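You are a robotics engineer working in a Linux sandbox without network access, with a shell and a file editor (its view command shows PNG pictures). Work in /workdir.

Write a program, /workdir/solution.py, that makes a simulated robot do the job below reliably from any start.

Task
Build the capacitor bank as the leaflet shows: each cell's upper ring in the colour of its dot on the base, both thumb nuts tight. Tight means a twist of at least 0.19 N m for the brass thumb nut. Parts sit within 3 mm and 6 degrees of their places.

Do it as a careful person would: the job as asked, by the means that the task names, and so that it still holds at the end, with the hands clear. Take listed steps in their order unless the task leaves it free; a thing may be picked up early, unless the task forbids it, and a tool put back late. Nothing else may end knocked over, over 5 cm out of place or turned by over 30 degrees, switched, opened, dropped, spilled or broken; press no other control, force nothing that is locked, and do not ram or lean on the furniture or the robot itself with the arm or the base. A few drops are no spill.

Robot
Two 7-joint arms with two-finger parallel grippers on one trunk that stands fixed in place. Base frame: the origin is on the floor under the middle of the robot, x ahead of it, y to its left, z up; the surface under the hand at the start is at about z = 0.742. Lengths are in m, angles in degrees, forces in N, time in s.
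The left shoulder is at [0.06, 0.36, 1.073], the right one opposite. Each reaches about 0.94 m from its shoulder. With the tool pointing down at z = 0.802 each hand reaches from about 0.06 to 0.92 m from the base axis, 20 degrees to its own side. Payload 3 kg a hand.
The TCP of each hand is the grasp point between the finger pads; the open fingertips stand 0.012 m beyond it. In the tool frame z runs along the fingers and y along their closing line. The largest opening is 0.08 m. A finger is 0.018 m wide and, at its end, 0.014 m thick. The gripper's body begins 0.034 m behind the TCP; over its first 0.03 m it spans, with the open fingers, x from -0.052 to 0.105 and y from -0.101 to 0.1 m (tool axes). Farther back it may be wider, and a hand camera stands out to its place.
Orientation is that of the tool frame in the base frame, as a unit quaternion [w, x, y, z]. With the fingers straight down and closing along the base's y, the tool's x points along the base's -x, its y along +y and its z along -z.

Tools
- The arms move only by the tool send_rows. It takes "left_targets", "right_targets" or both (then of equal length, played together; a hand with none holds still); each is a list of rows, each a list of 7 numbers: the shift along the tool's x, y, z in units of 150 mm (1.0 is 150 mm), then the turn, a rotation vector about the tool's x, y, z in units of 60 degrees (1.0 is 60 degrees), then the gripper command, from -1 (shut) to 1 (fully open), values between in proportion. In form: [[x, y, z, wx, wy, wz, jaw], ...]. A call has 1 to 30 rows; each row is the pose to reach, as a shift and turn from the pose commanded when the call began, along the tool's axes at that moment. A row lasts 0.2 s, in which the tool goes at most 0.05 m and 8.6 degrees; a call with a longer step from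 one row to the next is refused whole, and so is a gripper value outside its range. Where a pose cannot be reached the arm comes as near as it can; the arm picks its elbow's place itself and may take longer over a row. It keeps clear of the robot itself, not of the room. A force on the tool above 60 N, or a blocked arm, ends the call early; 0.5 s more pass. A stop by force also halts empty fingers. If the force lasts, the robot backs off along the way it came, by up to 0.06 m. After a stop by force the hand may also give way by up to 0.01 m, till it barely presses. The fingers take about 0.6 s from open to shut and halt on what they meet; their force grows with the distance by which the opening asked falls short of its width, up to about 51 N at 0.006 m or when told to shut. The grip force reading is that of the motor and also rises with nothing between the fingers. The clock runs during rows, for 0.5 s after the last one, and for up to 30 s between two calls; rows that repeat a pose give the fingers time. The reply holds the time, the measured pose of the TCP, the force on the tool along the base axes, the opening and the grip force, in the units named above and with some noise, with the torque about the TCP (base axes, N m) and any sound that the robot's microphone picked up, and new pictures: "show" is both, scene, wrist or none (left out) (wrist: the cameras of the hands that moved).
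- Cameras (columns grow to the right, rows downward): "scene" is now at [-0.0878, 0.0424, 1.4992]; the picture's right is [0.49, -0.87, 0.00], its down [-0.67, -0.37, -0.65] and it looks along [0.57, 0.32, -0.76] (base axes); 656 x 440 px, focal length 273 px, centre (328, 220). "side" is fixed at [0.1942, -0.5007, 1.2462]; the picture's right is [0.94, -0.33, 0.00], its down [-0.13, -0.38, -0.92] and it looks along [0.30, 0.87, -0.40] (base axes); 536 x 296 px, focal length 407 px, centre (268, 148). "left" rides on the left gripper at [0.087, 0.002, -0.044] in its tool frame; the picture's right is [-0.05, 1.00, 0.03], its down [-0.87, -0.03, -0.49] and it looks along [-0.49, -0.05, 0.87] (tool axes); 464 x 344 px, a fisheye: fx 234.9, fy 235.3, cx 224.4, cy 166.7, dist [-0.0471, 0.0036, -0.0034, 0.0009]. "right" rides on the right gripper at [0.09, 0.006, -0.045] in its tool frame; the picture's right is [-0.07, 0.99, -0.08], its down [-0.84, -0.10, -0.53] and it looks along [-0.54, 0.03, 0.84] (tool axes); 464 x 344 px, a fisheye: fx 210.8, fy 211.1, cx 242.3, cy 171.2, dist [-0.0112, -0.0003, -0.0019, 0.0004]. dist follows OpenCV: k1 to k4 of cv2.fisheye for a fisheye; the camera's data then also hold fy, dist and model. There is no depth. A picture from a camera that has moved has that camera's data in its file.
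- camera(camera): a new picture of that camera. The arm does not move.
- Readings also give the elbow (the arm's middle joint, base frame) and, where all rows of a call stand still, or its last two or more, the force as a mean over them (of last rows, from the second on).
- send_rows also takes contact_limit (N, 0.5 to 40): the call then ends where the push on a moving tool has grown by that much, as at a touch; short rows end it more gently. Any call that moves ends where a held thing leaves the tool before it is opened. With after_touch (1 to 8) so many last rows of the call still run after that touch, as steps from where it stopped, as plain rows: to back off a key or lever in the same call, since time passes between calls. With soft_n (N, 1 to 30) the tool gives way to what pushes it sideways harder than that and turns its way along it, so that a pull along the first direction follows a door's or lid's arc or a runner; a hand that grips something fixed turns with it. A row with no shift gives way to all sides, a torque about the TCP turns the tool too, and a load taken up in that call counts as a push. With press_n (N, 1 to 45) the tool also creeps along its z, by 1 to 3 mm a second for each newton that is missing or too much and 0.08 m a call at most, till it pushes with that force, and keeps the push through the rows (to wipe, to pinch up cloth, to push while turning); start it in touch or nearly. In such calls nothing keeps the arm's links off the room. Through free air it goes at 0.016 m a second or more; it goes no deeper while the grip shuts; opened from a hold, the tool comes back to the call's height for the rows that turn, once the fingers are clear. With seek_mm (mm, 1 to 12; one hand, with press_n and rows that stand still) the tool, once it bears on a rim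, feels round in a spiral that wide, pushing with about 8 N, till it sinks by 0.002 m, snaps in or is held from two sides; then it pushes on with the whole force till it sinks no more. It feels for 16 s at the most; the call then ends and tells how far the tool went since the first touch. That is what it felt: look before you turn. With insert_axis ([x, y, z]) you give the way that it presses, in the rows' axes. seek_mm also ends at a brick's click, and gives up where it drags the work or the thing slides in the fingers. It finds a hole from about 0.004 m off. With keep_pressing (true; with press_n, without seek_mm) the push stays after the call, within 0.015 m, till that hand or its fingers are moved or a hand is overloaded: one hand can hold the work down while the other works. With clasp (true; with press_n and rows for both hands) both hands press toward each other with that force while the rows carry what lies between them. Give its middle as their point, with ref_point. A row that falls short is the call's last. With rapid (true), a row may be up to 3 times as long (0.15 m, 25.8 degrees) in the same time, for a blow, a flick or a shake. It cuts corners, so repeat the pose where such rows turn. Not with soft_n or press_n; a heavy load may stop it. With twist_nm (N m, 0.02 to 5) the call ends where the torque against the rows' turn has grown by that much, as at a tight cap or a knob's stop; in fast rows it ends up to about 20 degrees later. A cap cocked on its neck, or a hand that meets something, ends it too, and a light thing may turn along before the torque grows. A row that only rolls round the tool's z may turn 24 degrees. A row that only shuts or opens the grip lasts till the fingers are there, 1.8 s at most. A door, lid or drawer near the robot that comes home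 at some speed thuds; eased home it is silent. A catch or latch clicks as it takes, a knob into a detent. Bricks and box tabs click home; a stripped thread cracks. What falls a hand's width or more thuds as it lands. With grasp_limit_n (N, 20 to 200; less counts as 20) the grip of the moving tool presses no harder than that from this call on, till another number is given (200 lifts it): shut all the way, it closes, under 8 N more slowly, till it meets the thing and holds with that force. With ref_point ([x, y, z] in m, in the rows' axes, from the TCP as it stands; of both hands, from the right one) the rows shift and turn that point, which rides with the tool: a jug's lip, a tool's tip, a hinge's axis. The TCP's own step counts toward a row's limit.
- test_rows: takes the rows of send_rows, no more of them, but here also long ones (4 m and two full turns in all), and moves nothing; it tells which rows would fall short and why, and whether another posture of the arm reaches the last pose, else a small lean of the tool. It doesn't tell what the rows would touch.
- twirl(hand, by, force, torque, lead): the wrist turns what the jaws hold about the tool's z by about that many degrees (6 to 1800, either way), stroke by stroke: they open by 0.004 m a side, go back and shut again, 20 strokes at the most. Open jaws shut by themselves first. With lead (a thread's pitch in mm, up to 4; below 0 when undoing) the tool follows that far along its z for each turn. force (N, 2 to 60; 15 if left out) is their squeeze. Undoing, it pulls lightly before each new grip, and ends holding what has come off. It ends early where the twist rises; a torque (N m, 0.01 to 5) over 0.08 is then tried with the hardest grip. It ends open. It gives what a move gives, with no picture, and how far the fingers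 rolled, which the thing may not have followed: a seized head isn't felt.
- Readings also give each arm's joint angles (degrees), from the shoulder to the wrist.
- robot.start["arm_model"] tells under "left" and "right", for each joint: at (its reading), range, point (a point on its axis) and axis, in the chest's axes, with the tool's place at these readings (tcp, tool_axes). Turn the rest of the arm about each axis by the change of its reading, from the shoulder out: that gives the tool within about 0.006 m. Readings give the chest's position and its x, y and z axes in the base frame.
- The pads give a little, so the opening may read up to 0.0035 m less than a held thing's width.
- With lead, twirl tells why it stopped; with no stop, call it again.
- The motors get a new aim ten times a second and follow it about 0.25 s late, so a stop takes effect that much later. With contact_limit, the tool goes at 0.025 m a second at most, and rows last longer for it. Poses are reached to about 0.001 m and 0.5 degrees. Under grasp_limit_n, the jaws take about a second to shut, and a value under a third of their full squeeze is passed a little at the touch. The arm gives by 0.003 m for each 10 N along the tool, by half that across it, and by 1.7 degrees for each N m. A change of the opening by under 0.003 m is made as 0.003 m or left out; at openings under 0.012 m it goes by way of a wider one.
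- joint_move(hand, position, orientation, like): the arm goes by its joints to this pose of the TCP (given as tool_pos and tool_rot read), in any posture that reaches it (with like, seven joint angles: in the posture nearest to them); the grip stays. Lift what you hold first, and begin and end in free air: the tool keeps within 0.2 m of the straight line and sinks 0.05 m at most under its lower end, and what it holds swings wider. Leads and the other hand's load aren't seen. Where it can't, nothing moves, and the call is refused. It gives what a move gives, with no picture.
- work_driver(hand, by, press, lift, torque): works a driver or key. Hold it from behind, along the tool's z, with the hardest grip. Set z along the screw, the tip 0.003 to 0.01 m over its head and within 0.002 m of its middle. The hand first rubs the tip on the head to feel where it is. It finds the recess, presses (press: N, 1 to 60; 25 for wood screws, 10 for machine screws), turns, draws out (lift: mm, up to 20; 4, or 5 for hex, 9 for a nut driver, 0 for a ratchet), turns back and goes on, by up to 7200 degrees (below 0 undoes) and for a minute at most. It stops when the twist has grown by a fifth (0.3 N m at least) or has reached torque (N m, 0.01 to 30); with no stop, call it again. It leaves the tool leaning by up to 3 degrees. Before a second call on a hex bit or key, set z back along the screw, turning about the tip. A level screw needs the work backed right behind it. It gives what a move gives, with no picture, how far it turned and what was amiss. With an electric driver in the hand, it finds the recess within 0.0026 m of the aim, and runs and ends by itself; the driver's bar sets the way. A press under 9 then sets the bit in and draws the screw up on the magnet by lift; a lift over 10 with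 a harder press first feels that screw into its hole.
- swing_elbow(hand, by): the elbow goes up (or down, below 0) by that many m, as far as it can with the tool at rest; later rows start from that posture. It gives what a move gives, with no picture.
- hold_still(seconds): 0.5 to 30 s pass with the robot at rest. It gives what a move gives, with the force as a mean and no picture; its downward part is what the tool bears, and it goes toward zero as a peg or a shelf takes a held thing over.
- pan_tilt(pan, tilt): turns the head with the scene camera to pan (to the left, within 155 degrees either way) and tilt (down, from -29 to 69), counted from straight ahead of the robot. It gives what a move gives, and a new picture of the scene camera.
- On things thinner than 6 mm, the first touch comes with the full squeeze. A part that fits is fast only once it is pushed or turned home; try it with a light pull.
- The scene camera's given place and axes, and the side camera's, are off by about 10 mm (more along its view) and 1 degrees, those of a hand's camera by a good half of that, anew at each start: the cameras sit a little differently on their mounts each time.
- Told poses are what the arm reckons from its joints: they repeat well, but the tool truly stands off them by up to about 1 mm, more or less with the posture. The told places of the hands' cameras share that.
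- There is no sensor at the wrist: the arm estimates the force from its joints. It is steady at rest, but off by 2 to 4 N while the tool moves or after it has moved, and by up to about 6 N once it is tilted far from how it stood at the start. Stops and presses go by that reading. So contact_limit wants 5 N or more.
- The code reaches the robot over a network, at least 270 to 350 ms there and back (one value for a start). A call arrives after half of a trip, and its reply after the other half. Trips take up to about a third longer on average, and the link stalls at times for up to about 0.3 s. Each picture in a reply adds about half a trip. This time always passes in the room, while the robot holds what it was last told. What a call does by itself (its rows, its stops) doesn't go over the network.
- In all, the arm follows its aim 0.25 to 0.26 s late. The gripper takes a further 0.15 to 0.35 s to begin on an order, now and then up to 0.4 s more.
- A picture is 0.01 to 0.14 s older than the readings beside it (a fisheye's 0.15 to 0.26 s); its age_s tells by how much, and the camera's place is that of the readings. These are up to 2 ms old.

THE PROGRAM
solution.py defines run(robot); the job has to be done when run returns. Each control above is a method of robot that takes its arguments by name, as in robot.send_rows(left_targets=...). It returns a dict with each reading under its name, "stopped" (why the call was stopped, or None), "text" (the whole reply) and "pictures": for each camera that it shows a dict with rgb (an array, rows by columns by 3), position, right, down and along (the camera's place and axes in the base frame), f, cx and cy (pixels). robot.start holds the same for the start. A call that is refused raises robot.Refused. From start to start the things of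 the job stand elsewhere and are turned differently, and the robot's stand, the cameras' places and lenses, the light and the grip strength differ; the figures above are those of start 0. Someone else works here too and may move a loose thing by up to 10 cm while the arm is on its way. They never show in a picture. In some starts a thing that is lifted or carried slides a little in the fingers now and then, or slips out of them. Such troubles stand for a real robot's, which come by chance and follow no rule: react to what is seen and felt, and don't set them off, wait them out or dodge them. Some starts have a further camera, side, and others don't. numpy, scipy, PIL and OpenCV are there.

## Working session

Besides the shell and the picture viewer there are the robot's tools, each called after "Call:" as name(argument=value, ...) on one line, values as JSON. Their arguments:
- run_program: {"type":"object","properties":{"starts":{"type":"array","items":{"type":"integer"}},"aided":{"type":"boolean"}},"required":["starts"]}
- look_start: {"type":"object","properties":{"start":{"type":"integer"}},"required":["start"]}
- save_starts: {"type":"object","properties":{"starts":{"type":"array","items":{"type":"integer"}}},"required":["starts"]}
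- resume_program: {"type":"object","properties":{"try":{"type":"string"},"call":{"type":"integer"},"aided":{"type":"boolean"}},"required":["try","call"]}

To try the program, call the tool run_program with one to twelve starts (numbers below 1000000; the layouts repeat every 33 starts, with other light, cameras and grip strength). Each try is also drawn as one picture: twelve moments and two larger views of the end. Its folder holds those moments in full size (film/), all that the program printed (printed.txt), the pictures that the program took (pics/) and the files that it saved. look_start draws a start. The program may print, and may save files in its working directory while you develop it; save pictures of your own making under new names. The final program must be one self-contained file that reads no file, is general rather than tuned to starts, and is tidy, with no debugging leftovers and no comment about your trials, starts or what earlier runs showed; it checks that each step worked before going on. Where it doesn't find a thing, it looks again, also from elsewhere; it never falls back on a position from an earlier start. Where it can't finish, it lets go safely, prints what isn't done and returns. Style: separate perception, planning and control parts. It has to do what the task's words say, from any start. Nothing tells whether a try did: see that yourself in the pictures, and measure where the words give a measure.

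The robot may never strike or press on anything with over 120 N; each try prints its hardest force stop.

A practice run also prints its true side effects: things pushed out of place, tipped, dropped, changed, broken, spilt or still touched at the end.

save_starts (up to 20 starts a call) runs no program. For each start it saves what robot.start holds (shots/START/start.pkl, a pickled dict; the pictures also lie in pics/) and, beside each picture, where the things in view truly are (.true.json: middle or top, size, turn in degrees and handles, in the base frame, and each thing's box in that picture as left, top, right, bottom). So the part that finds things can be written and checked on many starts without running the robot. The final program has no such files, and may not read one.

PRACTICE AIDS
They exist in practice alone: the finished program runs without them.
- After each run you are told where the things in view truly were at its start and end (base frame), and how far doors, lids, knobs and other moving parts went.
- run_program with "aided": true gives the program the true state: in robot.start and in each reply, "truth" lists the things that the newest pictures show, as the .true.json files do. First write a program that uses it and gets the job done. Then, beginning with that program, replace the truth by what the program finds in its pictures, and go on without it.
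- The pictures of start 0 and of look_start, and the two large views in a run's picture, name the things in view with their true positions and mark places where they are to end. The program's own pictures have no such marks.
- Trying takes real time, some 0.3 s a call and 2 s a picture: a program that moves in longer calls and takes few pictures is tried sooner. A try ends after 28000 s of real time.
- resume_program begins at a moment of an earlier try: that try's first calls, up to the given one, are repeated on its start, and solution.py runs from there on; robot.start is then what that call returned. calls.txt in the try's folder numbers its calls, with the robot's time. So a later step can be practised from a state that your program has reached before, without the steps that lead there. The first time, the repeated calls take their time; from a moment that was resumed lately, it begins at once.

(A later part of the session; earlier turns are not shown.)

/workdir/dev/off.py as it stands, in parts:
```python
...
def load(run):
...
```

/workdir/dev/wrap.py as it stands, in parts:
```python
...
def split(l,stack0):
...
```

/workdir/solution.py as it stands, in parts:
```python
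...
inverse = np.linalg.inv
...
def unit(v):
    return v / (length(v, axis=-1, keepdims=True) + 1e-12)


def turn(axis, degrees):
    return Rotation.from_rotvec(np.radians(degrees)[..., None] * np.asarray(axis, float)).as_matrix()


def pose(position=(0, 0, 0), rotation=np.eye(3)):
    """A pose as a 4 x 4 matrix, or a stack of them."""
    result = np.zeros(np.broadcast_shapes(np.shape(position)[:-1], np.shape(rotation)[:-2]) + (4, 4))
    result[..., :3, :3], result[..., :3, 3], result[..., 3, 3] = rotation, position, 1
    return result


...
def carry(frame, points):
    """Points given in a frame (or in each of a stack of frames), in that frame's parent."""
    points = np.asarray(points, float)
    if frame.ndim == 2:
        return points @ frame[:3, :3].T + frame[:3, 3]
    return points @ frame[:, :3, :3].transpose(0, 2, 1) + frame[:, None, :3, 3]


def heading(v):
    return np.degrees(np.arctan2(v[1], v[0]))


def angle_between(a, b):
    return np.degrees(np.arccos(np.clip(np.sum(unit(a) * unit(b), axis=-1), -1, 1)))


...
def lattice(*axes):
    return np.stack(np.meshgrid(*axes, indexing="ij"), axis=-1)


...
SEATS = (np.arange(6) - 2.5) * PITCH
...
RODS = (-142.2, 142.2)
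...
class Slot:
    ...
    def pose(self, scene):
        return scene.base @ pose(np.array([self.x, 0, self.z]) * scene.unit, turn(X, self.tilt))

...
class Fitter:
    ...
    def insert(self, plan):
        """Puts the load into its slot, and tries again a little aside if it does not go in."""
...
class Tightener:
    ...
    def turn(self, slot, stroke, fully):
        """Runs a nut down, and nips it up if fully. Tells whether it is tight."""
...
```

Call:
run_program(starts=[578,612,647,682,716,750,784,818,854,888,922,935])

```text
start 578: the program ran to its end; ended at 1782 s after 825 calls; force stops 0; side effects: none; picture: runs/036_start578/film.png
truly, at the start (base frame, m): blue cell middle [0.54, 0.367, 0.792], turned -41.0 degrees; blue cell middle [0.538, 0.296, 0.792], turned -141.0 degrees; blue cell middle [0.613, 0.365, 0.792], turned -55.0 degrees; blue cell middle [0.638, 0.462, 0.766], turned -134.0 degrees; blue cell middle [0.81, 0.425, 0.766], turned 54.0 degrees; blue cell middle [0.684, 0.292, 0.792], turned 8.0 degrees; copper link middle [0.494, -0.181, 0.765], turned -98.0 degrees; copper link middle [0.546, -0.177, 0.765], turned -73.0 degrees; copper link middle [0.595, -0.17, 0.765], turned 115.0 degrees; copper link middle [0.64, -0.166, 0.765], turned 106.0 degrees; copper link middle [0.69, -0.158, 0.765], turned 108.0 degrees; cell frame middle [0.491, 0.061, 0.753], turned -98.0 degrees; clamp bar middle [0.459, 0.263, 0.752], turned 84.0 degrees; red terminal post middle [0.596, -0.325, 0.759], turned -20.0 degrees; black terminal post middle [0.49, -0.303, 0.759], turned 165.0 degrees; brass thumb nut middle [0.563, -0.286, 0.755], turned 174.0 degrees
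truly, at the end (base frame, m): blue cell middle [0.624, 0.09, 0.803], turned -149.0 degrees; blue cell middle [0.636, 0.131, 0.803], turned 172.0 degrees; blue cell middle [0.613, 0.05, 0.803], turned -110.0 degrees; blue cell middle [0.647, 0.172, 0.802], turned -130.0 degrees; blue cell middle [0.601, 0.008, 0.803], turned 25.0 degrees; blue cell middle [0.59, -0.033, 0.803], turned 91.0 degrees; copper link middle [0.596, -0.012, 0.765], turned -105.0 degrees; copper link middle [0.618, 0.07, 0.765], turned 74.0 degrees; copper link middle [0.607, 0.029, 0.84], turned 74.0 degrees; copper link middle [0.63, 0.111, 0.84], turned 74.0 degrees; copper link middle [0.641, 0.152, 0.765], turned 74.0 degrees; cell frame middle [0.619, 0.07, 0.783], turned -106.0 degrees; clamp bar middle [0.617, 0.07, 0.847], turned 74.0 degrees; red terminal post middle [0.647, 0.172, 0.848], turned 39.0 degrees; black terminal post middle [0.59, -0.033, 0.848], turned 43.0 degrees; brass thumb nut middle [0.58, -0.069, 0.858], turned 87.0 degrees
right hand: link to lower link 2
right hand: link to lower link 1
left hand: link to lower link 3
left hand: frame to cell frame
left hand: cell to a free spot
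left hand: cell to cell 5
left hand: cell to a free spot
left hand: cell to cell 1
left hand: cell to cell 3
left hand: cell to cell 4
left hand: cell to cell 2
left hand: cell to cell 6
right hand: link to upper link 2
right hand: link to upper link 1
right hand: black post to black post
right hand: red post to red post
right hand: bar to clamp bar
right hand: nut to right thumb nut
right hand: nut to a free spot
left hand: nut to left thumb nut
left hand: turning the right thumb nut
left hand: turning the left thumb nut
tight: the twist rose to 0.48 N m
left hand: turning the right thumb nut
tight: the twist rose to 0.43 N m
the bank is built

start 612: the program ran to its end; ended at 1779 s after 814 calls; force stops 0; side effects: none; picture: runs/036_start612/film.png
truly, at the start (base frame, m): blue cell middle [0.886, 0.254, 0.757], turned 43.0 degrees; blue cell middle [0.578, 0.234, 0.783], turned -77.0 degrees; blue cell middle [0.674, 0.267, 0.783], turned -8.0 degrees; blue cell middle [0.522, 0.229, 0.757], turned -21.0 degrees; blue cell middle [0.719, 0.336, 0.757], turned 74.0 degrees; blue cell middle [0.71, 0.173, 0.783], turned 52.0 degrees; copper link middle [0.415, -0.227, 0.756], turned 70.0 degrees; copper link middle [0.458, -0.244, 0.756], turned -109.0 degrees; copper link middle [0.51, -0.257, 0.756], turned -102.0 degrees; copper link middle [0.559, -0.258, 0.756], turned 78.0 degrees; copper link middle [0.602, -0.271, 0.756], turned -104.0 degrees; cell frame middle [0.513, 0.007, 0.745], turned -98.0 degrees; clamp bar middle [0.444, 0.074, 0.744], turned -95.0 degrees; red terminal post middle [0.393, -0.318, 0.751], turned 135.0 degrees; black terminal post middle [0.677, -0.301, 0.751], turned 166.0 degrees; brass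 thumb nut middle [0.684, -0.39, 0.747], turned 10.0 degrees
truly, at the end (base frame, m): blue cell middle [0.62, -0.008, 0.794], turned 132.0 degrees; blue cell middle [0.634, 0.032, 0.794], turned 154.0 degrees; blue cell middle [0.581, -0.129, 0.794], turned 108.0 degrees; blue cell middle [0.594, -0.089, 0.794], turned -49.0 degrees; blue cell middle [0.647, 0.072, 0.794], turned -105.0 degrees; blue cell middle [0.608, -0.048, 0.794], turned -119.0 degrees; copper link middle [0.587, -0.109, 0.757], turned 72.0 degrees; copper link middle [0.64, 0.052, 0.757], turned -108.0 degrees; copper link middle [0.614, -0.028, 0.757], turned -108.0 degrees; copper link middle [0.601, -0.068, 0.832], turned 70.0 degrees; copper link middle [0.627, 0.012, 0.831], turned -109.0 degrees; cell frame middle [0.614, -0.028, 0.775], turned -108.0 degrees; clamp bar middle [0.613, -0.028, 0.838], turned -108.0 degrees; red terminal post middle [0.647, 0.072, 0.839], turned -78.0 degrees; black terminal post middle [0.581, -0.129, 0.84], turned -147.0 degrees; brass thumb nut middle [0.568, -0.164, 0.849], turned 0.0 degrees
right hand: link to lower link 2
right hand: link to lower link 1
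left hand: link to lower link 3
left hand: frame to cell frame
left hand: cell to cell 5
left hand: cell to a free spot
right hand: cell to cell 3
left hand: cell to a free spot
right hand: cell to cell 1
right hand: cell to cell 2
right hand: cell to cell 4
left hand: cell to cell 6
right hand: link to upper link 1
right hand: link to upper link 2
right hand: black post to black post
left hand: red post to red post
left hand: bar to clamp bar
left hand: nut to left thumb nut
right hand: nut to right thumb nut
trouble: the nut has slipped
right hand: nut to right thumb nut
right hand: turning the right thumb nut
right hand: turning the left thumb nut
tight: the twist rose to 0.55 N m
right hand: turning the right thumb nut
tight: the twist rose to 0.45 N m
the bank is built

start 647: the program ran to its end; ended at 1763 s after 871 calls; force stops 0; side effects: none; picture: runs/036_start647/film.png
truly, at the start (base frame, m): blue cell middle [0.325, 0.692, 0.765], turned 0.0 degrees; blue cell middle [0.42, 0.641, 0.788], turned 84.0 degrees; blue cell middle [0.481, 0.712, 0.788], turned -86.0 degrees; blue cell middle [0.645, 0.756, 0.765], turned -174.0 degrees; blue cell middle [0.493, 0.792, 0.765], turned -70.0 degrees; blue cell middle [0.553, 0.653, 0.788], turned -140.0 degrees; copper link middle [0.476, 0.133, 0.766], turned -97.0 degrees; copper link middle [0.529, 0.129, 0.766], turned 77.0 degrees; copper link middle [0.577, 0.121, 0.766], turned -81.0 degrees; copper link middle [0.632, 0.125, 0.766], turned 117.0 degrees; copper link middle [0.692, 0.116, 0.766], turned -116.0 degrees; cell frame middle [0.471, 0.355, 0.753], turned -74.0 degrees; clamp bar middle [0.382, 0.365, 0.752], turned -88.0 degrees; red terminal post middle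 [0.375, 0.166, 0.759], turned 14.0 degrees; black terminal post middle [0.763, 0.09, 0.759], turned -10.0 degrees; brass thumb nut middle [0.455, 0.01, 0.755], turned -20.0 degrees
truly, at the end (base frame, m): blue cell middle [0.549, 0.433, 0.799], turned 57.0 degrees; blue cell middle [0.584, 0.321, 0.799], turned -171.0 degrees; blue cell middle [0.537, 0.471, 0.798], turned -140.0 degrees; blue cell middle [0.572, 0.359, 0.799], turned 59.0 degrees; blue cell middle [0.526, 0.507, 0.798], turned 67.0 degrees; blue cell middle [0.561, 0.397, 0.799], turned 179.0 degrees; copper link middle [0.543, 0.452, 0.833], turned -73.0 degrees; copper link middle [0.566, 0.377, 0.833], turned 107.0 degrees; copper link middle [0.531, 0.489, 0.764], turned 107.0 degrees; copper link middle [0.578, 0.34, 0.764], turned 108.0 degrees; copper link middle [0.554, 0.415, 0.764], turned -73.0 degrees; cell frame middle [0.555, 0.415, 0.781], turned -73.0 degrees; clamp bar middle [0.553, 0.414, 0.839], turned -73.0 degrees; red terminal post middle [0.526, 0.507, 0.84], turned -116.0 degrees; black terminal post middle [0.584, 0.322, 0.841], turned 129.0 degrees; brass thumb nut middle [0.594, 0.289, 0.85], turned -127.0 degrees
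left hand: link to lower link 2
left hand: link to lower link 3
left hand: link to lower link 1
left hand: frame to cell frame
left hand: cell to a free spot
left hand: cell to cell 5
left hand: cell to a free spot
left hand: cell to cell 3
left hand: cell to a free spot
left hand: cell to cell 1
left hand: cell to cell 4
left hand: cell to cell 2
left hand: cell to cell 6
left hand: link to upper link 2
left hand: link to upper link 1
left hand: black post to black post
left hand: red post to red post
left hand: bar to clamp bar
left hand: nut to right thumb nut
left hand: nut to left thumb nut
left hand: turning the right thumb nut
left hand: turning the left thumb nut
tight: the twist rose to 0.42 N m
left hand: turning the right thumb nut
tight: the twist rose to 0.28 N m
the bank is built

start 682: the program ran to its end; ended at 1678 s after 750 calls; force stops 0; side effects: none; picture: runs/036_start682/film.png
truly, at the start (base frame, m): blue cell middle [0.67, 0.267, 0.761], turned -133.0 degrees; blue cell middle [0.531, 0.452, 0.788], turned 124.0 degrees; blue cell middle [0.585, 0.543, 0.788], turned -94.0 degrees; blue cell middle [0.659, 0.373, 0.761], turned 85.0 degrees; blue cell middle [0.409, 0.379, 0.761], turned 48.0 degrees; blue cell middle [0.678, 0.492, 0.788], turned 77.0 degrees; copper link middle [0.475, -0.128, 0.759], turned -92.0 degrees; copper link middle [0.518, -0.112, 0.759], turned 107.0 degrees; copper link middle [0.569, -0.098, 0.759], turned 90.0 degrees; copper link middle [0.613, -0.075, 0.759], turned -72.0 degrees; copper link middle [0.664, -0.066, 0.759], turned -74.0 degrees; cell frame middle [0.469, 0.149, 0.747], turned -82.0 degrees; clamp bar middle [0.402, 0.124, 0.747], turned -79.0 degrees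; red terminal post middle [0.739, 0.119, 0.754], turned 134.0 degrees; black terminal post middle [0.724, 0.063, 0.754], turned 108.0 degrees; brass thumb nut middle [0.799, -0.13, 0.75], turned -42.0 degrees
truly, at the end (base frame, m): blue cell middle [0.607, 0.127, 0.8], turned 174.0 degrees; blue cell middle [0.582, 0.258, 0.8], turned -85.0 degrees; blue cell middle [0.614, 0.083, 0.8], turned 162.0 degrees; blue cell middle [0.59, 0.214, 0.8], turned -29.0 degrees; blue cell middle [0.574, 0.303, 0.8], turned -148.0 degrees; blue cell middle [0.599, 0.171, 0.8], turned 31.0 degrees; copper link middle [0.586, 0.236, 0.839], turned -80.0 degrees; copper link middle [0.602, 0.15, 0.839], turned 101.0 degrees; copper link middle [0.594, 0.193, 0.761], turned 101.0 degrees; copper link middle [0.611, 0.106, 0.761], turned -80.0 degrees; copper link middle [0.578, 0.281, 0.761], turned -80.0 degrees; cell frame middle [0.594, 0.193, 0.779], turned -79.0 degrees; clamp bar middle [0.593, 0.193, 0.846], turned -80.0 degrees; red terminal post middle [0.573, 0.302, 0.847], turned 145.0 degrees; black terminal post middle [0.615, 0.084, 0.847], turned -98.0 degrees; brass thumb nut middle [0.567, 0.341, 0.857], turned -153.0 degrees
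left hand: link to lower link 2
left hand: link to lower link 3
right hand: link to lower link 1
right hand: frame to cell frame
right hand: cell to cell 1
left hand: cell to cell 3
left hand: cell to a free spot
right hand: cell to cell 5
left hand: cell to cell 2
left hand: cell to cell 4
left hand: cell to cell 6
left hand: link to upper link 1
left hand: link to upper link 2
left hand: black post to black post
left hand: red post to red post
left hand: bar to clamp bar
right hand: nut to right thumb nut
right hand: nut to a free spot
left hand: nut to left thumb nut
left hand: turning the right thumb nut
left hand: turning the left thumb nut
tight: the twist rose to 0.44 N m
left hand: turning the right thumb nut
tight: the twist rose to 0.48 N m
the bank is built

start 716: the program ran to its end; ended at 1840 s after 794 calls; force stops 0; side effects: none; picture: runs/036_start716/film.png
truly, at the start (base frame, m): blue cell middle [0.525, 0.455, 0.761], turned -83.0 degrees; blue cell middle [0.598, 0.333, 0.789], turned 105.0 degrees; blue cell middle [0.687, 0.393, 0.789], turned -25.0 degrees; blue cell middle [0.84, 0.3, 0.761], turned -138.0 degrees; blue cell middle [0.763, 0.456, 0.761], turned -165.0 degrees; blue cell middle [0.75, 0.306, 0.789], turned -136.0 degrees; copper link middle [0.474, -0.179, 0.76], turned -81.0 degrees; copper link middle [0.526, -0.172, 0.76], turned -74.0 degrees; copper link middle [0.58, -0.177, 0.76], turned -83.0 degrees; copper link middle [0.63, -0.166, 0.76], turned 98.0 degrees; copper link middle [0.682, -0.161, 0.76], turned 106.0 degrees; cell frame middle [0.548, 0.102, 0.747], turned -103.0 degrees; clamp bar middle [0.46, 0.123, 0.747], turned -100.0 degrees; red terminal post middle [0.715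, -0.295, 0.754], turned 75.0 degrees; black terminal post middle [0.716, 0.009, 0.754], turned -75.0 degrees; brass thumb nut middle [0.416, -0.13, 0.749], turned 154.0 degrees
truly, at the end (base frame, m): blue cell middle [0.636, 0.01, 0.8], turned 37.0 degrees; blue cell middle [0.625, -0.033, 0.8], turned -138.0 degrees; blue cell middle [0.668, 0.142, 0.8], turned 88.0 degrees; blue cell middle [0.679, 0.186, 0.8], turned -151.0 degrees; blue cell middle [0.657, 0.099, 0.8], turned 27.0 degrees; blue cell middle [0.647, 0.055, 0.8], turned -94.0 degrees; copper link middle [0.63, -0.012, 0.761], turned -104.0 degrees; copper link middle [0.663, 0.12, 0.84], turned -103.0 degrees; copper link middle [0.673, 0.164, 0.761], turned -104.0 degrees; copper link middle [0.651, 0.077, 0.761], turned 76.0 degrees; copper link middle [0.641, 0.033, 0.84], turned 77.0 degrees; cell frame middle [0.652, 0.077, 0.779], turned -104.0 degrees; clamp bar middle [0.65, 0.077, 0.848], turned -104.0 degrees; red terminal post middle [0.679, 0.187, 0.849], turned 89.0 degrees; black terminal post middle [0.625, -0.033, 0.849], turned -96.0 degrees; brass thumb nut middle [0.687, 0.225, 0.859], turned 118.0 degrees
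right hand: link to lower link 2
right hand: link to lower link 1
left hand: link to lower link 3
left hand: frame to cell frame
left hand: black post to a free spot
left hand: cell to cell 5
left hand: cell to a free spot
left hand: cell to cell 3
left hand: cell to a free spot
right hand: cell to cell 1
left hand: cell to cell 2
left hand: cell to cell 4
left hand: cell to cell 6
left hand: link to upper link 1
right hand: link to a free spot
right hand: link to upper link 2
right hand: black post to black post
right hand: red post to red post
left hand: bar to clamp bar
left hand: nut to left thumb nut
left hand: nut to a free spot
left hand: nut to right thumb nut
left hand: turning the right thumb nut
left hand: turning the left thumb nut
tight: the twist rose to 0.45 N m
left hand: turning the right thumb nut
tight: the twist rose to 0.62 N m
the bank is built

start 750: the program ran to its end; ended at 1926 s after 865 calls; force stops 0; side effects: none; picture: runs/036_start750/film.png
truly, at the start (base frame, m): blue cell middle [0.556, 0.182, 0.76], turned -112.0 degrees; blue cell middle [0.392, 0.384, 0.788], turned -173.0 degrees; blue cell middle [0.471, 0.455, 0.788], turned 24.0 degrees; blue cell middle [0.32, 0.402, 0.761], turned -126.0 degrees; blue cell middle [0.65, 0.376, 0.761], turned -69.0 degrees; blue cell middle [0.544, 0.379, 0.788], turned 116.0 degrees; copper link middle [0.315, -0.119, 0.758], turned 60.0 degrees; copper link middle [0.366, -0.116, 0.758], turned -94.0 degrees; copper link middle [0.419, -0.124, 0.758], turned 96.0 degrees; copper link middle [0.47, -0.115, 0.758], turned 93.0 degrees; copper link middle [0.528, -0.122, 0.758], turned 81.0 degrees; cell frame middle [0.366, 0.125, 0.747], turned -97.0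 degrees; clamp bar middle [0.278, 0.167, 0.747], turned -93.0 degrees; red terminal post middle [0.247, -0.215, 0.754], turned 145.0 degrees; black terminal post middle [0.467, -0.236, 0.754], turned -46.0 degrees; brass thumb nut middle [0.571, -0.282, 0.749], turned -29.0 degrees
truly, at the end (base frame, m): blue cell middle [0.464, 0.144, 0.799], turned 119.0 degrees; blue cell middle [0.459, 0.011, 0.799], turned -11.0 degrees; blue cell middle [0.467, 0.187, 0.799], turned 15.0 degrees; blue cell middle [0.469, 0.232, 0.799], turned 24.0 degrees; blue cell middle [0.46, 0.055, 0.799], turned -19.0 degrees; blue cell middle [0.463, 0.099, 0.799], turned -135.0 degrees; copper link middle [0.463, 0.121, 0.76], turned 87.0 degrees; copper link middle [0.465, 0.166, 0.838], turned -94.0 degrees; copper link middle [0.459, 0.033, 0.76], turned 88.0 degrees; copper link middle [0.462, 0.078, 0.839], turned 87.0 degrees; copper link middle [0.467, 0.21, 0.76], turned 88.0 degrees; cell frame middle [0.464, 0.121, 0.779], turned -93.0 degrees; clamp bar middle [0.462, 0.122, 0.846], turned -93.0 degrees; red terminal post middle [0.468, 0.232, 0.847], turned -173.0 degrees; black terminal post middle [0.458, 0.011, 0.847], turned -18.0 degrees; brass thumb nut middle [0.456, -0.029, 0.857], turned 135.0 degrees
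left hand: link to lower link 2
left hand: link to lower link 3
right hand: link to lower link 1
right hand: frame to cell frame
right hand: cell to a free spot
left hand: cell to cell 3
right hand: cell to cell 5
trouble: the fingers did not get round the cell
left hand: cell to a free spot
right hand: cell to cell 5
right hand: cell to a free spot
left hand: cell to cell 1
left hand: cell to cell 4
left hand: cell to cell 2
right hand: cell to cell 6
right hand: link to upper link 2
right hand: link to upper link 1
right hand: black post to black post
left hand: red post to red post
right hand: bar to clamp bar
right hand: nut to right thumb nut
left hand: nut to left thumb nut
trouble: the left arm stopped on its way: stopped (left hand): the held thing left the tool; the commanded pose is now the measured one
left hand: nut to left thumb nut
left hand: turning the right thumb nut
left hand: turning the left thumb nut
tight: the twist rose to 0.44 N m
left hand: turning the right thumb nut
tight: the twist rose to 0.44 N m
the bank is built

start 784: the program ran to its end; ended at 1844 s after 824 calls; force stops 0; side effects: none; picture: runs/036_start784/film.png
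truly, at the start (base frame, m): blue cell middle [0.765, 0.635, 0.762], turned -113.0 degrees; blue cell middle [0.469, 0.485, 0.786], turned 23.0 degrees; blue cell middle [0.529, 0.558, 0.786], turned 96.0 degrees; blue cell middle [0.392, 0.483, 0.762], turned -25.0 degrees; blue cell middle [0.703, 0.264, 0.762], turned 19.0 degrees; blue cell middle [0.603, 0.5, 0.786], turned 17.0 degrees; copper link middle [0.543, -0.064, 0.762], turned 79.0 degrees; copper link middle [0.602, -0.048, 0.762], turned -91.0 degrees; copper link middle [0.652, -0.037, 0.762], turned 104.0 degrees; copper link middle [0.705, -0.031, 0.762], turned -52.0 degrees; copper link middle [0.765, -0.018, 0.762], turned -86.0 degrees; cell frame middle [0.525, 0.247, 0.75], turned -82.0 degrees; clamp bar middle [0.425, 0.25, 0.75], turned -83.0 degrees; red terminal post middle [0.475, -0.057, 0.756], turned 150.0 degrees; black terminal post middle [0.836, -0.076, 0.756], turned -102.0 degrees; brass thumb nut middle [0.739, 0.184, 0.752], turned -75.0 degrees
truly, at the end (base frame, m): blue cell middle [0.614, 0.19, 0.796], turned -173.0 degrees; blue cell middle [0.612, 0.15, 0.797], turned 129.0 degrees; blue cell middle [0.617, 0.307, 0.796], turned 57.0 degrees; blue cell middle [0.615, 0.268, 0.796], turned -169.0 degrees; blue cell middle [0.618, 0.346, 0.796], turned -130.0 degrees; blue cell middle [0.614, 0.229, 0.796], turned -5.0 degrees; copper link middle [0.616, 0.288, 0.831], turned 86.0 degrees; copper link middle [0.614, 0.209, 0.831], turned -90.0 degrees; copper link middle [0.617, 0.327, 0.762], turned 88.0 degrees; copper link middle [0.615, 0.249, 0.762], turned -92.0 degrees; copper link middle [0.613, 0.171, 0.762], turned -92.0 degrees; cell frame middle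 [0.615, 0.248, 0.778], turned -92.0 degrees; clamp bar middle [0.614, 0.249, 0.838], turned -92.0 degrees; red terminal post middle [0.617, 0.347, 0.838], turned 126.0 degrees; black terminal post middle [0.612, 0.15, 0.839], turned -135.0 degrees; brass thumb nut middle [0.619, 0.382, 0.847], turned 11.0 degrees
left hand: link to lower link 2
left hand: link to lower link 3
left hand: link to lower link 1
left hand: frame to cell frame
right hand: cell to cell 3
left hand: cell to a free spot
right hand: cell to cell 5
left hand: cell to a free spot
right hand: cell to cell 1
left hand: cell to cell 4
left hand: cell to cell 2
left hand: cell to cell 6
left hand: link to upper link 2
left hand: link to upper link 1
left hand: red post to red post
right hand: black post to black post
right hand: bar to clamp bar
right hand: nut to right thumb nut
left hand: nut to a free spot
left hand: nut to left thumb nut
left hand: turning the right thumb nut
left hand: turning the left thumb nut
tight: the twist rose to 0.24 N m
left hand: turning the right thumb nut
tight: the twist rose to 0.28 N m
the bank is built

start 818: the program ran to its end; ended at 2021 s after 892 calls; force stops 0; side effects: none; picture: runs/036_start818/film.png
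truly, at the start (base frame, m): blue cell middle [0.425, 0.639, 0.756], turned 21.0 degrees; blue cell middle [0.407, 0.474, 0.782], turned -90.0 degrees; blue cell middle [0.463, 0.557, 0.782], turned -177.0 degrees; blue cell middle [0.632, 0.596, 0.756], turned -111.0 degrees; blue cell middle [0.29, 0.436, 0.756], turned 153.0 degrees; blue cell middle [0.548, 0.503, 0.782], turned 91.0 degrees; copper link middle [0.432, -0.02, 0.755], turned -76.0 degrees; copper link middle [0.481, -0.016, 0.755], turned 104.0 degrees; copper link middle [0.533, -0.013, 0.755], turned -84.0 degrees; copper link middle [0.59, -0.017, 0.755], turned -90.0 degrees; copper link middle [0.647, -0.009, 0.755], turned 105.0 degrees; cell frame middle [0.439, 0.243, 0.743], turned -82.0 degrees; clamp bar middle [0.353, 0.214, 0.743], turned -91.0 degrees; red terminal post middle [0.73, 0.004, 0.75], turned -117.0 degrees; black terminal post middle [0.749, -0.096, 0.75], turned -50.0 degrees; brass thumb nut middle [0.581, -0.13, 0.745], turned 163.0 degrees
truly, at the end (base frame, m): blue cell middle [0.503, 0.366, 0.793], turned -167.0 degrees; blue cell middle [0.538, 0.158, 0.793], turned -53.0 degrees; blue cell middle [0.511, 0.324, 0.793], turned -90.0 degrees; blue cell middle [0.531, 0.2, 0.793], turned 33.0 degrees; blue cell middle [0.518, 0.284, 0.793], turned -130.0 degrees; blue cell middle [0.525, 0.242, 0.793], turned -70.0 degrees; copper link middle [0.527, 0.221, 0.83], turned -82.0 degrees; copper link middle [0.507, 0.345, 0.756], turned -81.0 degrees; copper link middle [0.521, 0.263, 0.756], turned -81.0 degrees; copper link middle [0.534, 0.179, 0.756], turned -80.0 degrees; copper link middle [0.514, 0.304, 0.83], turned 99.0 degrees; cell frame middle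 [0.521, 0.263, 0.773], turned -81.0 degrees; clamp bar middle [0.519, 0.262, 0.836], turned -81.0 degrees; red terminal post middle [0.503, 0.367, 0.837], turned -108.0 degrees; black terminal post middle [0.538, 0.158, 0.838], turned -140.0 degrees; brass thumb nut middle [0.543, 0.122, 0.847], turned 91.0 degrees
right hand: link to lower link 2
left hand: link to lower link 3
left hand: link to lower link 1
left hand: frame to cell frame
left hand: cell to a free spot
left hand: cell to cell 5
right hand: cell to a free spot
right hand: cell to cell 1
trouble: the right hand did not get down: None
trouble: the bank is not where it was
right hand: cell to cell 3
left hand: cell to a free spot
trouble: the cell is not where it was
left hand: cell to a free spot
right hand: cell to cell 1
left hand: cell to cell 4
left hand: cell to cell 2
left hand: cell to cell 6
left hand: link to upper link 2
left hand: link to upper link 1
right hand: black post to black post
right hand: red post to red post
right hand: bar to clamp bar
right hand: nut to right thumb nut
left hand: nut to left thumb nut
left hand: turning the right thumb nut
left hand: turning the left thumb nut
tight: the twist rose to 0.55 N m
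left hand: turning the right thumb nut
tight: the twist rose to 0.49 N m
the bank is built

start 854: the program ran to its end; ended at 2002 s after 960 calls; force stops 0; side effects: none; picture: runs/036_start854/film.png
truly, at the start (base frame, m): blue cell middle [0.628, 0.484, 0.765], turned -157.0 degrees; blue cell middle [0.504, 0.289, 0.79], turned -81.0 degrees; blue cell middle [0.575, 0.355, 0.79], turned 125.0 degrees; blue cell middle [0.685, 0.139, 0.765], turned 157.0 degrees; blue cell middle [0.478, 0.476, 0.765], turned 108.0 degrees; blue cell middle [0.643, 0.286, 0.79], turned 113.0 degrees; copper link middle [0.427, -0.136, 0.765], turned -126.0 degrees; copper link middle [0.483, -0.156, 0.765], turned 60.0 degrees; copper link middle [0.534, -0.169, 0.765], turned -101.0 degrees; copper link middle [0.58, -0.186, 0.765], turned -126.0 degrees; copper link middle [0.64, -0.198, 0.765], turned 79.0 degrees; cell frame middle [0.495, 0.089, 0.753], turned -100.0 degrees; clamp bar middle [0.402, 0.12, 0.753], turned -91.0 degrees; red terminal post middle [0.722, 0.087, 0.759], turned -80.0 degrees; black terminal post middle [0.486, -0.258, 0.759], turned -140.0 degrees; brass thumb nut middle [0.379, -0.304, 0.755], turned 14.0 degrees
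truly, at the end (base frame, m): blue cell middle [0.596, 0.179, 0.801], turned -131.0 degrees; blue cell middle [0.592, 0.058, 0.801], turned -95.0 degrees; blue cell middle [0.595, 0.138, 0.801], turned 96.0 degrees; blue cell middle [0.593, 0.098, 0.801], turned -161.0 degrees; blue cell middle [0.59, 0.018, 0.801], turned -47.0 degrees; blue cell middle [0.588, -0.023, 0.801], turned -113.0 degrees; copper link middle [0.592, 0.079, 0.765], turned -92.0 degrees; copper link middle [0.593, 0.118, 0.836], turned 87.0 degrees; copper link middle [0.595, 0.159, 0.765], turned -92.0 degrees; copper link middle [0.589, -0.002, 0.765], turned -92.0 degrees; copper link middle [0.591, 0.039, 0.837], turned 87.0 degrees; cell frame middle [0.592, 0.078, 0.782], turned -92.0 degrees; clamp bar middle [0.591, 0.078, 0.843], turned -92.0 degrees; red terminal post middle [0.595, 0.18, 0.844], turned -80.0 degrees; black terminal post middle [0.588, -0.023, 0.844], turned 120.0 degrees; brass thumb nut middle [0.597, 0.215, 0.853], turned -31.0 degrees
left hand: link to lower link 2
left hand: link to lower link 3
right hand: link to lower link 1
right hand: frame to cell frame
left hand: cell to cell 3
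left hand: cell to a free spot
left hand: cell to cell 5
left hand: cell to a free spot
right hand: cell to cell 1
right hand: cell to cell 4
left hand: cell to cell 2
left hand: cell to cell 6
left hand: link to upper link 1
right hand: link to upper link 2
right hand: black post to black post
left hand: red post to red post
left hand: bar to clamp bar
left hand: nut to left thumb nut
right hand: nut to right thumb nut
right hand: turning the right thumb nut
right hand: turning the left thumb nut
tight: the twist rose to 0.58 N m
right hand: turning the right thumb nut
tight: the twist rose to 0.32 N m
the bank is built

start 888: the program ran to its end; ended at 1765 s after 813 calls; force stops 0; side effects: none; picture: runs/036_start888/film.png
truly, at the start (base frame, m): blue cell middle [0.383, 0.273, 0.755], turned 9.0 degrees; blue cell middle [0.507, 0.482, 0.78], turned -21.0 degrees; blue cell middle [0.577, 0.551, 0.78], turned -63.0 degrees; blue cell middle [0.474, 0.65, 0.755], turned 89.0 degrees; blue cell middle [0.691, 0.308, 0.755], turned 4.0 degrees; blue cell middle [0.647, 0.482, 0.78], turned 53.0 degrees; copper link middle [0.471, -0.044, 0.754], turned 107.0 degrees; copper link middle [0.523, -0.024, 0.754], turned -83.0 degrees; copper link middle [0.569, -0.02, 0.754], turned -73.0 degrees; copper link middle [0.618, -0.01, 0.754], turned 124.0 degrees; copper link middle [0.665, 0.004, 0.754], turned 114.0 degrees; cell frame middle [0.499, 0.206, 0.742], turned -88.0 degrees; clamp bar middle [0.426, 0.255, 0.742], turned -89.0 degrees; red terminal post middle [0.61, -0.088, 0.749], turned -131.0 degrees; black terminal post middle [0.679, 0.087, 0.749], turned 96.0 degrees; brass thumb nut middle [0.834, 0.06, 0.744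], turned -90.0 degrees
truly, at the end (base frame, m): blue cell middle [0.587, 0.195, 0.791], turned -35.0 degrees; blue cell middle [0.584, 0.317, 0.79], turned 8.0 degrees; blue cell middle [0.586, 0.235, 0.791], turned -110.0 degrees; blue cell middle [0.583, 0.359, 0.79], turned 178.0 degrees; blue cell middle [0.585, 0.276, 0.791], turned -15.0 degrees; blue cell middle [0.589, 0.154, 0.791], turned 136.0 degrees; copper link middle [0.586, 0.256, 0.755], turned 92.0 degrees; copper link middle [0.584, 0.297, 0.827], turned -89.0 degrees; copper link middle [0.583, 0.338, 0.754], turned 92.0 degrees; copper link middle [0.588, 0.174, 0.755], turned 92.0 degrees; copper link middle [0.586, 0.215, 0.827], turned 90.0 degrees; cell frame middle [0.586, 0.256, 0.772], turned -88.0 degrees; clamp bar middle [0.585, 0.256, 0.833], turned -88.0 degrees; red terminal post middle [0.583, 0.359, 0.834], turned -63.0 degrees; black terminal post middle [0.588, 0.154, 0.835], turned 94.0 degrees; brass thumb nut middle [0.582, 0.394, 0.843], turned 100.0 degrees
left hand: link to lower link 2
left hand: link to lower link 3
left hand: link to lower link 1
left hand: frame to cell frame
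left hand: cell to cell 5
left hand: cell to a free spot
left hand: cell to cell 3
left hand: cell to a free spot
right hand: cell to cell 1
left hand: cell to cell 2
left hand: cell to cell 4
left hand: cell to cell 6
left hand: link to upper link 1
left hand: link to upper link 2
left hand: black post to black post
left hand: red post to red post
left hand: bar to clamp bar
right hand: nut to right thumb nut
left hand: nut to a free spot
left hand: nut to left thumb nut
left hand: turning the right thumb nut
left hand: turning the left thumb nut
tight: the twist rose to 0.54 N m
left hand: turning the right thumb nut
tight: the twist rose to 0.35 N m
the bank is built

start 922: the program ran to its end; ended at 1833 s after 862 calls; force stops 0; side effects: none; picture: runs/036_start922/film.png
truly, at the start (base frame, m): blue cell middle [0.591, 0.168, 0.76], turned -8.0 degrees; blue cell middle [0.413, 0.317, 0.784], turned -136.0 degrees; blue cell middle [0.496, 0.36, 0.784], turned 136.0 degrees; blue cell middle [0.659, 0.43, 0.76], turned 4.0 degrees; blue cell middle [0.317, 0.329, 0.76], turned 133.0 degrees; blue cell middle [0.541, 0.278, 0.784], turned 62.0 degrees; copper link middle [0.332, -0.093, 0.76], turned 62.0 degrees; copper link middle [0.38, -0.11, 0.76], turned -129.0 degrees; copper link middle [0.436, -0.132, 0.76], turned 83.0 degrees; copper link middle [0.48, -0.154, 0.76], turned -99.0 degrees; copper link middle [0.522, -0.167, 0.76], turned -118.0 degrees; cell frame middle [0.39, 0.099, 0.748], turned -84.0 degrees; clamp bar middle [0.318, 0.127, 0.748], turned -91.0 degrees; red terminal post middle [0.665, -0.232, 0.754], turned 27.0 degrees; black terminal post middle [0.382, -0.242, 0.754], turned -27.0 degrees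; brass thumb nut middle [0.733, -0.2, 0.75], turned -96.0 degrees
truly, at the end (base frame, m): blue cell middle [0.492, 0.1, 0.794], turned -18.0 degrees; blue cell middle [0.514, -0.015, 0.794], turned 15.0 degrees; blue cell middle [0.485, 0.138, 0.794], turned -173.0 degrees; blue cell middle [0.506, 0.023, 0.794], turned 26.0 degrees; blue cell middle [0.477, 0.176, 0.794], turned -84.0 degrees; blue cell middle [0.499, 0.061, 0.794], turned 126.0 degrees; copper link middle [0.487, 0.119, 0.828], turned 100.0 degrees; copper link middle [0.503, 0.042, 0.829], turned -80.0 degrees; copper link middle [0.51, 0.004, 0.76], turned 101.0 degrees; copper link middle [0.481, 0.157, 0.76], turned -79.0 degrees; copper link middle [0.495, 0.081, 0.76], turned -79.0 degrees; cell frame middle [0.495, 0.08, 0.776], turned -79.0 degrees; clamp bar middle [0.494, 0.081, 0.835], turned -79.0 degrees; red terminal post middle [0.476, 0.176, 0.836], turned -68.0 degrees; black terminal post middle [0.514, -0.015, 0.836], turned 139.0 degrees; brass thumb nut middle [0.52, -0.049, 0.845], turned 100.0 degrees
right hand: link to lower link 2
right hand: link to lower link 1
left hand: link to lower link 3
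left hand: frame to cell frame
left hand: cell to cell 5
right hand: cell to a free spot
left hand: cell to cell 1
left hand: cell to a free spot
left hand: cell to cell 3
left hand: cell to cell 4
left hand: cell to cell 2
left hand: cell to cell 6
left hand: link to upper link 2
left hand: link to upper link 1
left hand: black post to black post
right hand: red post to red post
right hand: bar to clamp bar
right hand: nut to left thumb nut
right hand: nut to a free spot
right hand: nut to right thumb nut
right hand: turning the right thumb nut
right hand: turning the left thumb nut
tight: the twist rose to 0.38 N m
right hand: turning the right thumb nut
tight: the twist rose to 0.38 N m
the bank is built

start 935: the program ran to its end; ended at 1789 s after 794 calls; force stops 0; side effects: none; picture: runs/036_start935/film.png
truly, at the start (base frame, m): blue cell middle [0.319, 0.464, 0.758], turned 111.0 degrees; blue cell middle [0.454, 0.499, 0.785], turned 134.0 degrees; blue cell middle [0.518, 0.587, 0.785], turned 148.0 degrees; blue cell middle [0.638, 0.33, 0.758], turned -23.0 degrees; blue cell middle [0.308, 0.554, 0.758], turned 122.0 degrees; blue cell middle [0.608, 0.525, 0.785], turned -137.0 degrees; copper link middle [0.482, -0.043, 0.756], turned -73.0 degrees; copper link middle [0.533, -0.02, 0.756], turned 105.0 degrees; copper link middle [0.588, -0.01, 0.756], turned -46.0 degrees; copper link middle [0.639, 0.013, 0.756], turned -50.0 degrees; copper link middle [0.681, 0.03, 0.756], turned -55.0 degrees; cell frame middle [0.436, 0.185, 0.744], turned 96.0 degrees; clamp bar middle [0.372, 0.134, 0.743], turned 97.0 degrees; red terminal post middle [0.541, -0.103, 0.751], turned 32.0 degrees; black terminal post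 middle [0.846, -0.062, 0.751], turned 50.0 degrees; brass thumb nut middle [0.763, -0.116, 0.746], turned -24.0 degrees
truly, at the end (base frame, m): blue cell middle [0.548, 0.259, 0.797], turned -36.0 degrees; blue cell middle [0.579, 0.126, 0.797], turned -107.0 degrees; blue cell middle [0.538, 0.303, 0.797], turned 127.0 degrees; blue cell middle [0.527, 0.347, 0.797], turned -43.0 degrees; blue cell middle [0.569, 0.17, 0.797], turned 148.0 degrees; blue cell middle [0.558, 0.214, 0.797], turned 122.0 degrees; copper link middle [0.533, 0.325, 0.757], turned 103.0 degrees; copper link middle [0.573, 0.148, 0.757], turned 103.0 degrees; copper link middle [0.553, 0.236, 0.757], turned -77.0 degrees; copper link middle [0.564, 0.192, 0.837], turned -76.0 degrees; copper link middle [0.543, 0.281, 0.837], turned -78.0 degrees; cell frame middle [0.553, 0.237, 0.776], turned 103.0 degrees; clamp bar middle [0.552, 0.236, 0.845], turned 103.0 degrees; red terminal post middle [0.526, 0.347, 0.846], turned 30.0 degrees; black terminal post middle [0.579, 0.126, 0.846], turned -137.0 degrees; brass thumb nut middle [0.518, 0.386, 0.856], turned 6.0 degrees
left hand: link to lower link 2
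left hand: link to lower link 3
left hand: link to lower link 1
left hand: cell to a free spot
left hand: frame to cell frame
left hand: cell to cell 3
right hand: cell to cell 1
left hand: cell to a free spot
right hand: cell to cell 5
left hand: cell to cell 4
left hand: cell to cell 2
left hand: cell to cell 6
right hand: link to upper link 2
right hand: link to upper link 1
left hand: red post to red post
right hand: black post to black post
right hand: bar to clamp bar
right hand: nut to right thumb nut
right hand: nut to a free spot
left hand: nut to left thumb nut
left hand: turning the right thumb nut
left hand: turning the left thumb nut
tight: the twist rose to 0.44 N m
left hand: turning the right thumb nut
tight: the twist rose to 0.48 N m
the bank is built
```

```bash
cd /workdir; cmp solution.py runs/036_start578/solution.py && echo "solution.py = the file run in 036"
cat > dev/check036.py <<'EOF'
import numpy as np
# per start: 6 cells (x y z), 5 links, frame, bar (x y z yaw), red, black, nut (x y z)
D={578:"624 90 803 636 131 803 613 50 803 647 172 802 601 8 803 590 -33 803|596 -12 765 -105 618 70 765 74 607 29 840 74 630 111 840 74 641 152 765 74 619 70 783 -106 617 70 847 74|647 172 848 590 -33 848 580 -69 858",
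612:"620 -8 794 634 32 794 581 -129 794 594 -89 794 647 72 794 608 -48 794|587 -109 757 72 640 52 757 -108 614 -28 757 -108 601 -68 832 70 627 12 831 -109 614 -28 775 -108 613 -28 838 -108|647 72 839 581 -129 840 568 -164 849",
647:"549 433 799 584 321 799 537 471 798 572 359 799 526 507 798 561 397 799|543 452 833 -73 566 377 833 107 531 489 764 107 578 340 764 108 554 415 764 -73 555 415 781 -73 553 414 839 -73|526 507 840 584 322 841 594 289 850",
682:"607 127 800 582 258 800 614 83 800 590 214 800 574 303 800 599 171 800|586 236 839 -80 602 150 839 101 594 193 761 101 611 106 761 -80 578 281 761 -80 594 193 779 -79 593 193 846 -80|573 302 847 615 84 847 567 341 857",
716:"636 10 800 625 -33 800 668 142 800 679 186 800 657 99 800 647 55 800|630 -12 761 -104 663 120 840 -103 673 164 761 -104 651 77 761 76 641 33 840 77 652 77 779 -104 650 77 848 -104|679 187 849 625 -33 849 687 225 859",
750:"464 144 799 459 11 799 467 187 799 469 232 799 460 55 799 463 99 799|463 121 760 87 465 166 838 -94 459 33 760 88 462 78 839 87 467 210 760 88 464 121 779 -93 462 122 846 -93|468 232 847 458 11 847 456 -29 857",
784:"614 190 796 612 150 797 617 307 796 615 268 796 618 346 796 614 229 796|616 288 831 86 614 209 831 -90 617 327 762 88 615 249 762 -92 613 171 762 -92 615 248 778 -92 614 249 838 -92|617 347 838 612 150 839 619 382 847",
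818:"503 366 793 538 158 793 511 324 793 531 200 793 518 284 793 525 242 793|527 221 830 -82 507 345 756 -81 521 263 756 -81 534 179 756 -80 514 304 830 99 521 263 773 -81 519 262 836 -81|503 367 837 538 158 838 543 122 847",
854:"596 179 801 592 58 801 595 138 801 593 98 801 590 18 801 588 -23 801|592 79 765 -92 593 118 836 87 595 159 765 -92 589 -2 765 -92 591 39 837 87 592 78 782 -92 591 78 843 -92|595 180 844 588 -23 844 597 215 853",
888:"587 195 791 584 317 790 586 235 791 583 359 790 585 276 791 589 154 791|586 256 755 92 584 297 827 -89 583 338 754 92 588 174 755 92 586 215 827 90 586 256 772 -88 585 256 833 -88|583 359 834 588 154 835 582 394 843",
922:"492 100 794 514 -15 794 485 138 794 506 23 794 477 176 794 499 61 794|487 119 828 100 503 42 829 -80 510 4 760 101 481 157 760 -79 495 81 760 -79 495 80 776 -79 494 81 835 -79|476 176 836 514 -15 836 520 -49 845",
935:"548 259 797 579 126 797 538 303 797 527 347 797 569 170 797 558 214 797|533 325 757 103 573 148 757 103 553 236 757 -77 564 192 837 -76 543 281 837 -78 553 237 776 103 552 236 845 103|526 347 846 579 126 846 518 386 856"}
import sys,glob,json,cv2; sys.path.insert(0,'/workdir'); import solution as S
ims=[]
for k,t in D.items():
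    a,b,c=[np.array(s.split(),float) for s in t.split('|')]; a,b,c=a.reshape(6,3),b.reshape(7,4),c.reshape(3,3)
    by=lambda v:v[np.argsort(-v[:,1])]; low,up=by(b[:5][b[:5,2]<800]),by(b[:5][b[:5,2]>800])
    P=np.r_[low[:,:3],b[5:6,:3],by(a),up[:,:3],b[6:,:3],c]
    M=np.array([(x,3) for x in S.POCKETS]+[(0,S.SPACER_HEIGHT+4.5)]+[(x,40) for x in S.SEATS]+[(-S.PITCH,77),(S.PITCH,77),(0,84),(S.SEATS[0],85),(S.SEATS[5],85),(S.RODS[int(c[2,1]<b[5,1])],94.5)])
    d,o=np.polyfit(M[:10,0],P[:10,:2],1); s=np.hypot(*d); z0=np.mean(P[:4,2]-s*M[:4,1])
    e=P-np.c_[o+M[:,:1]*d,z0+s*M[:,1]]; yaw=(b[:,3]-np.degrees(np.arctan2(d[1],d[0]))+90)%180-90
    print(k,'worst %.1f mm, %.1f deg; nut over its seat %.1f mm'%(np.linalg.norm(e,axis=1).max(),abs(yaw).max(),e[-1,2]))
    B=S.pose(np.r_[o,z0]/1e3,S.turn(S.Z,S.heading(d))); best=None
    for f in sorted(glob.glob(f'/workdir/runs/036_start{k}/pics/*.json'),key=lambda f:int(f.split('/')[-1].split('_')[0]))[135:]:
        j=json.load(open(f)); q=S.carry(S.inverse(B),j['position']); R=np.array([j['right'],j['down'],j['along']])
        ends=(S.carry(B,[[-.11,-.03,0],[.11,-.03,0],[-.11,0,.09],[.11,0,.09]])-j['position'])@R.T
        sc=-q[1]/np.linalg.norm(q)-(S.angle_between(ends,S.Z).max()>50)-(abs(ends[:,1]/ends[:,2]+.25).max()>.6)
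        if best is None or sc>best[0]: best=sc,f,j,R
    _,f,j,R=best; w=S.unit(S.carry(B,[0,0,.045])-j['position']); u=S.unit(B[:3,0]-w*(w@B[:3,0])); v=np.cross(w,u)
    g=S.lattice(np.linspace(-.075,.075,210),np.linspace(-.17,.17,476)); p=(S.carry(B,[0,0,.045])+g[...,1:]*u+g[...,:1]*v-j['position'])@R.T
    px=cv2.fisheye.projectPoints(p.reshape(1,-1,3),np.zeros(3),np.zeros(3),np.array([[j['f'],0,j['cx']],[0,j['fy'],j['cy']],[0,0,1]]),np.array(j['dist']))[0].reshape(210,476,2)
    im=cv2.remap(cv2.imread(f[:-4]+'png'),px.astype(np.float32),None,cv2.INTER_CUBIC); cv2.putText(im,str(k),(4,18),0,.6,(0,255,255),2); ims.append(im)
cv2.imwrite('/workdir/v/ends036.png',np.vstack([np.hstack(ims[i:i+3]) for i in range(0,12,3)]))
EOF
python3 dev/check036.py
```

```text
solution.py = the file run in 036
578 worst 1.5 mm, 0.5 deg; nut over its seat 0.3 mm
612 worst 1.3 mm, 1.8 deg; nut over its seat -0.4 mm
647 worst 1.9 mm, 0.6 deg; nut over its seat 0.8 mm
682 worst 1.6 mm, 0.5 deg; nut over its seat -1.0 mm
716 worst 1.9 mm, 0.8 deg; nut over its seat -0.3 mm
750 worst 1.7 mm, 1.4 deg; nut over its seat 0.5 mm
784 worst 1.3 mm, 2.4 deg; nut over its seat -0.1 mm
818 worst 2.2 mm, 1.4 deg; nut over its seat -0.6 mm
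854 worst 1.6 mm, 0.8 deg; nut over its seat 0.1 mm
888 worst 1.2 mm, 1.6 deg; nut over its seat -1.0 mm
922 worst 1.5 mm, 0.8 deg; nut over its seat 0.2 mm
935 worst 1.5 mm, 1.0 deg; nut over its seat 0.0 mm
```

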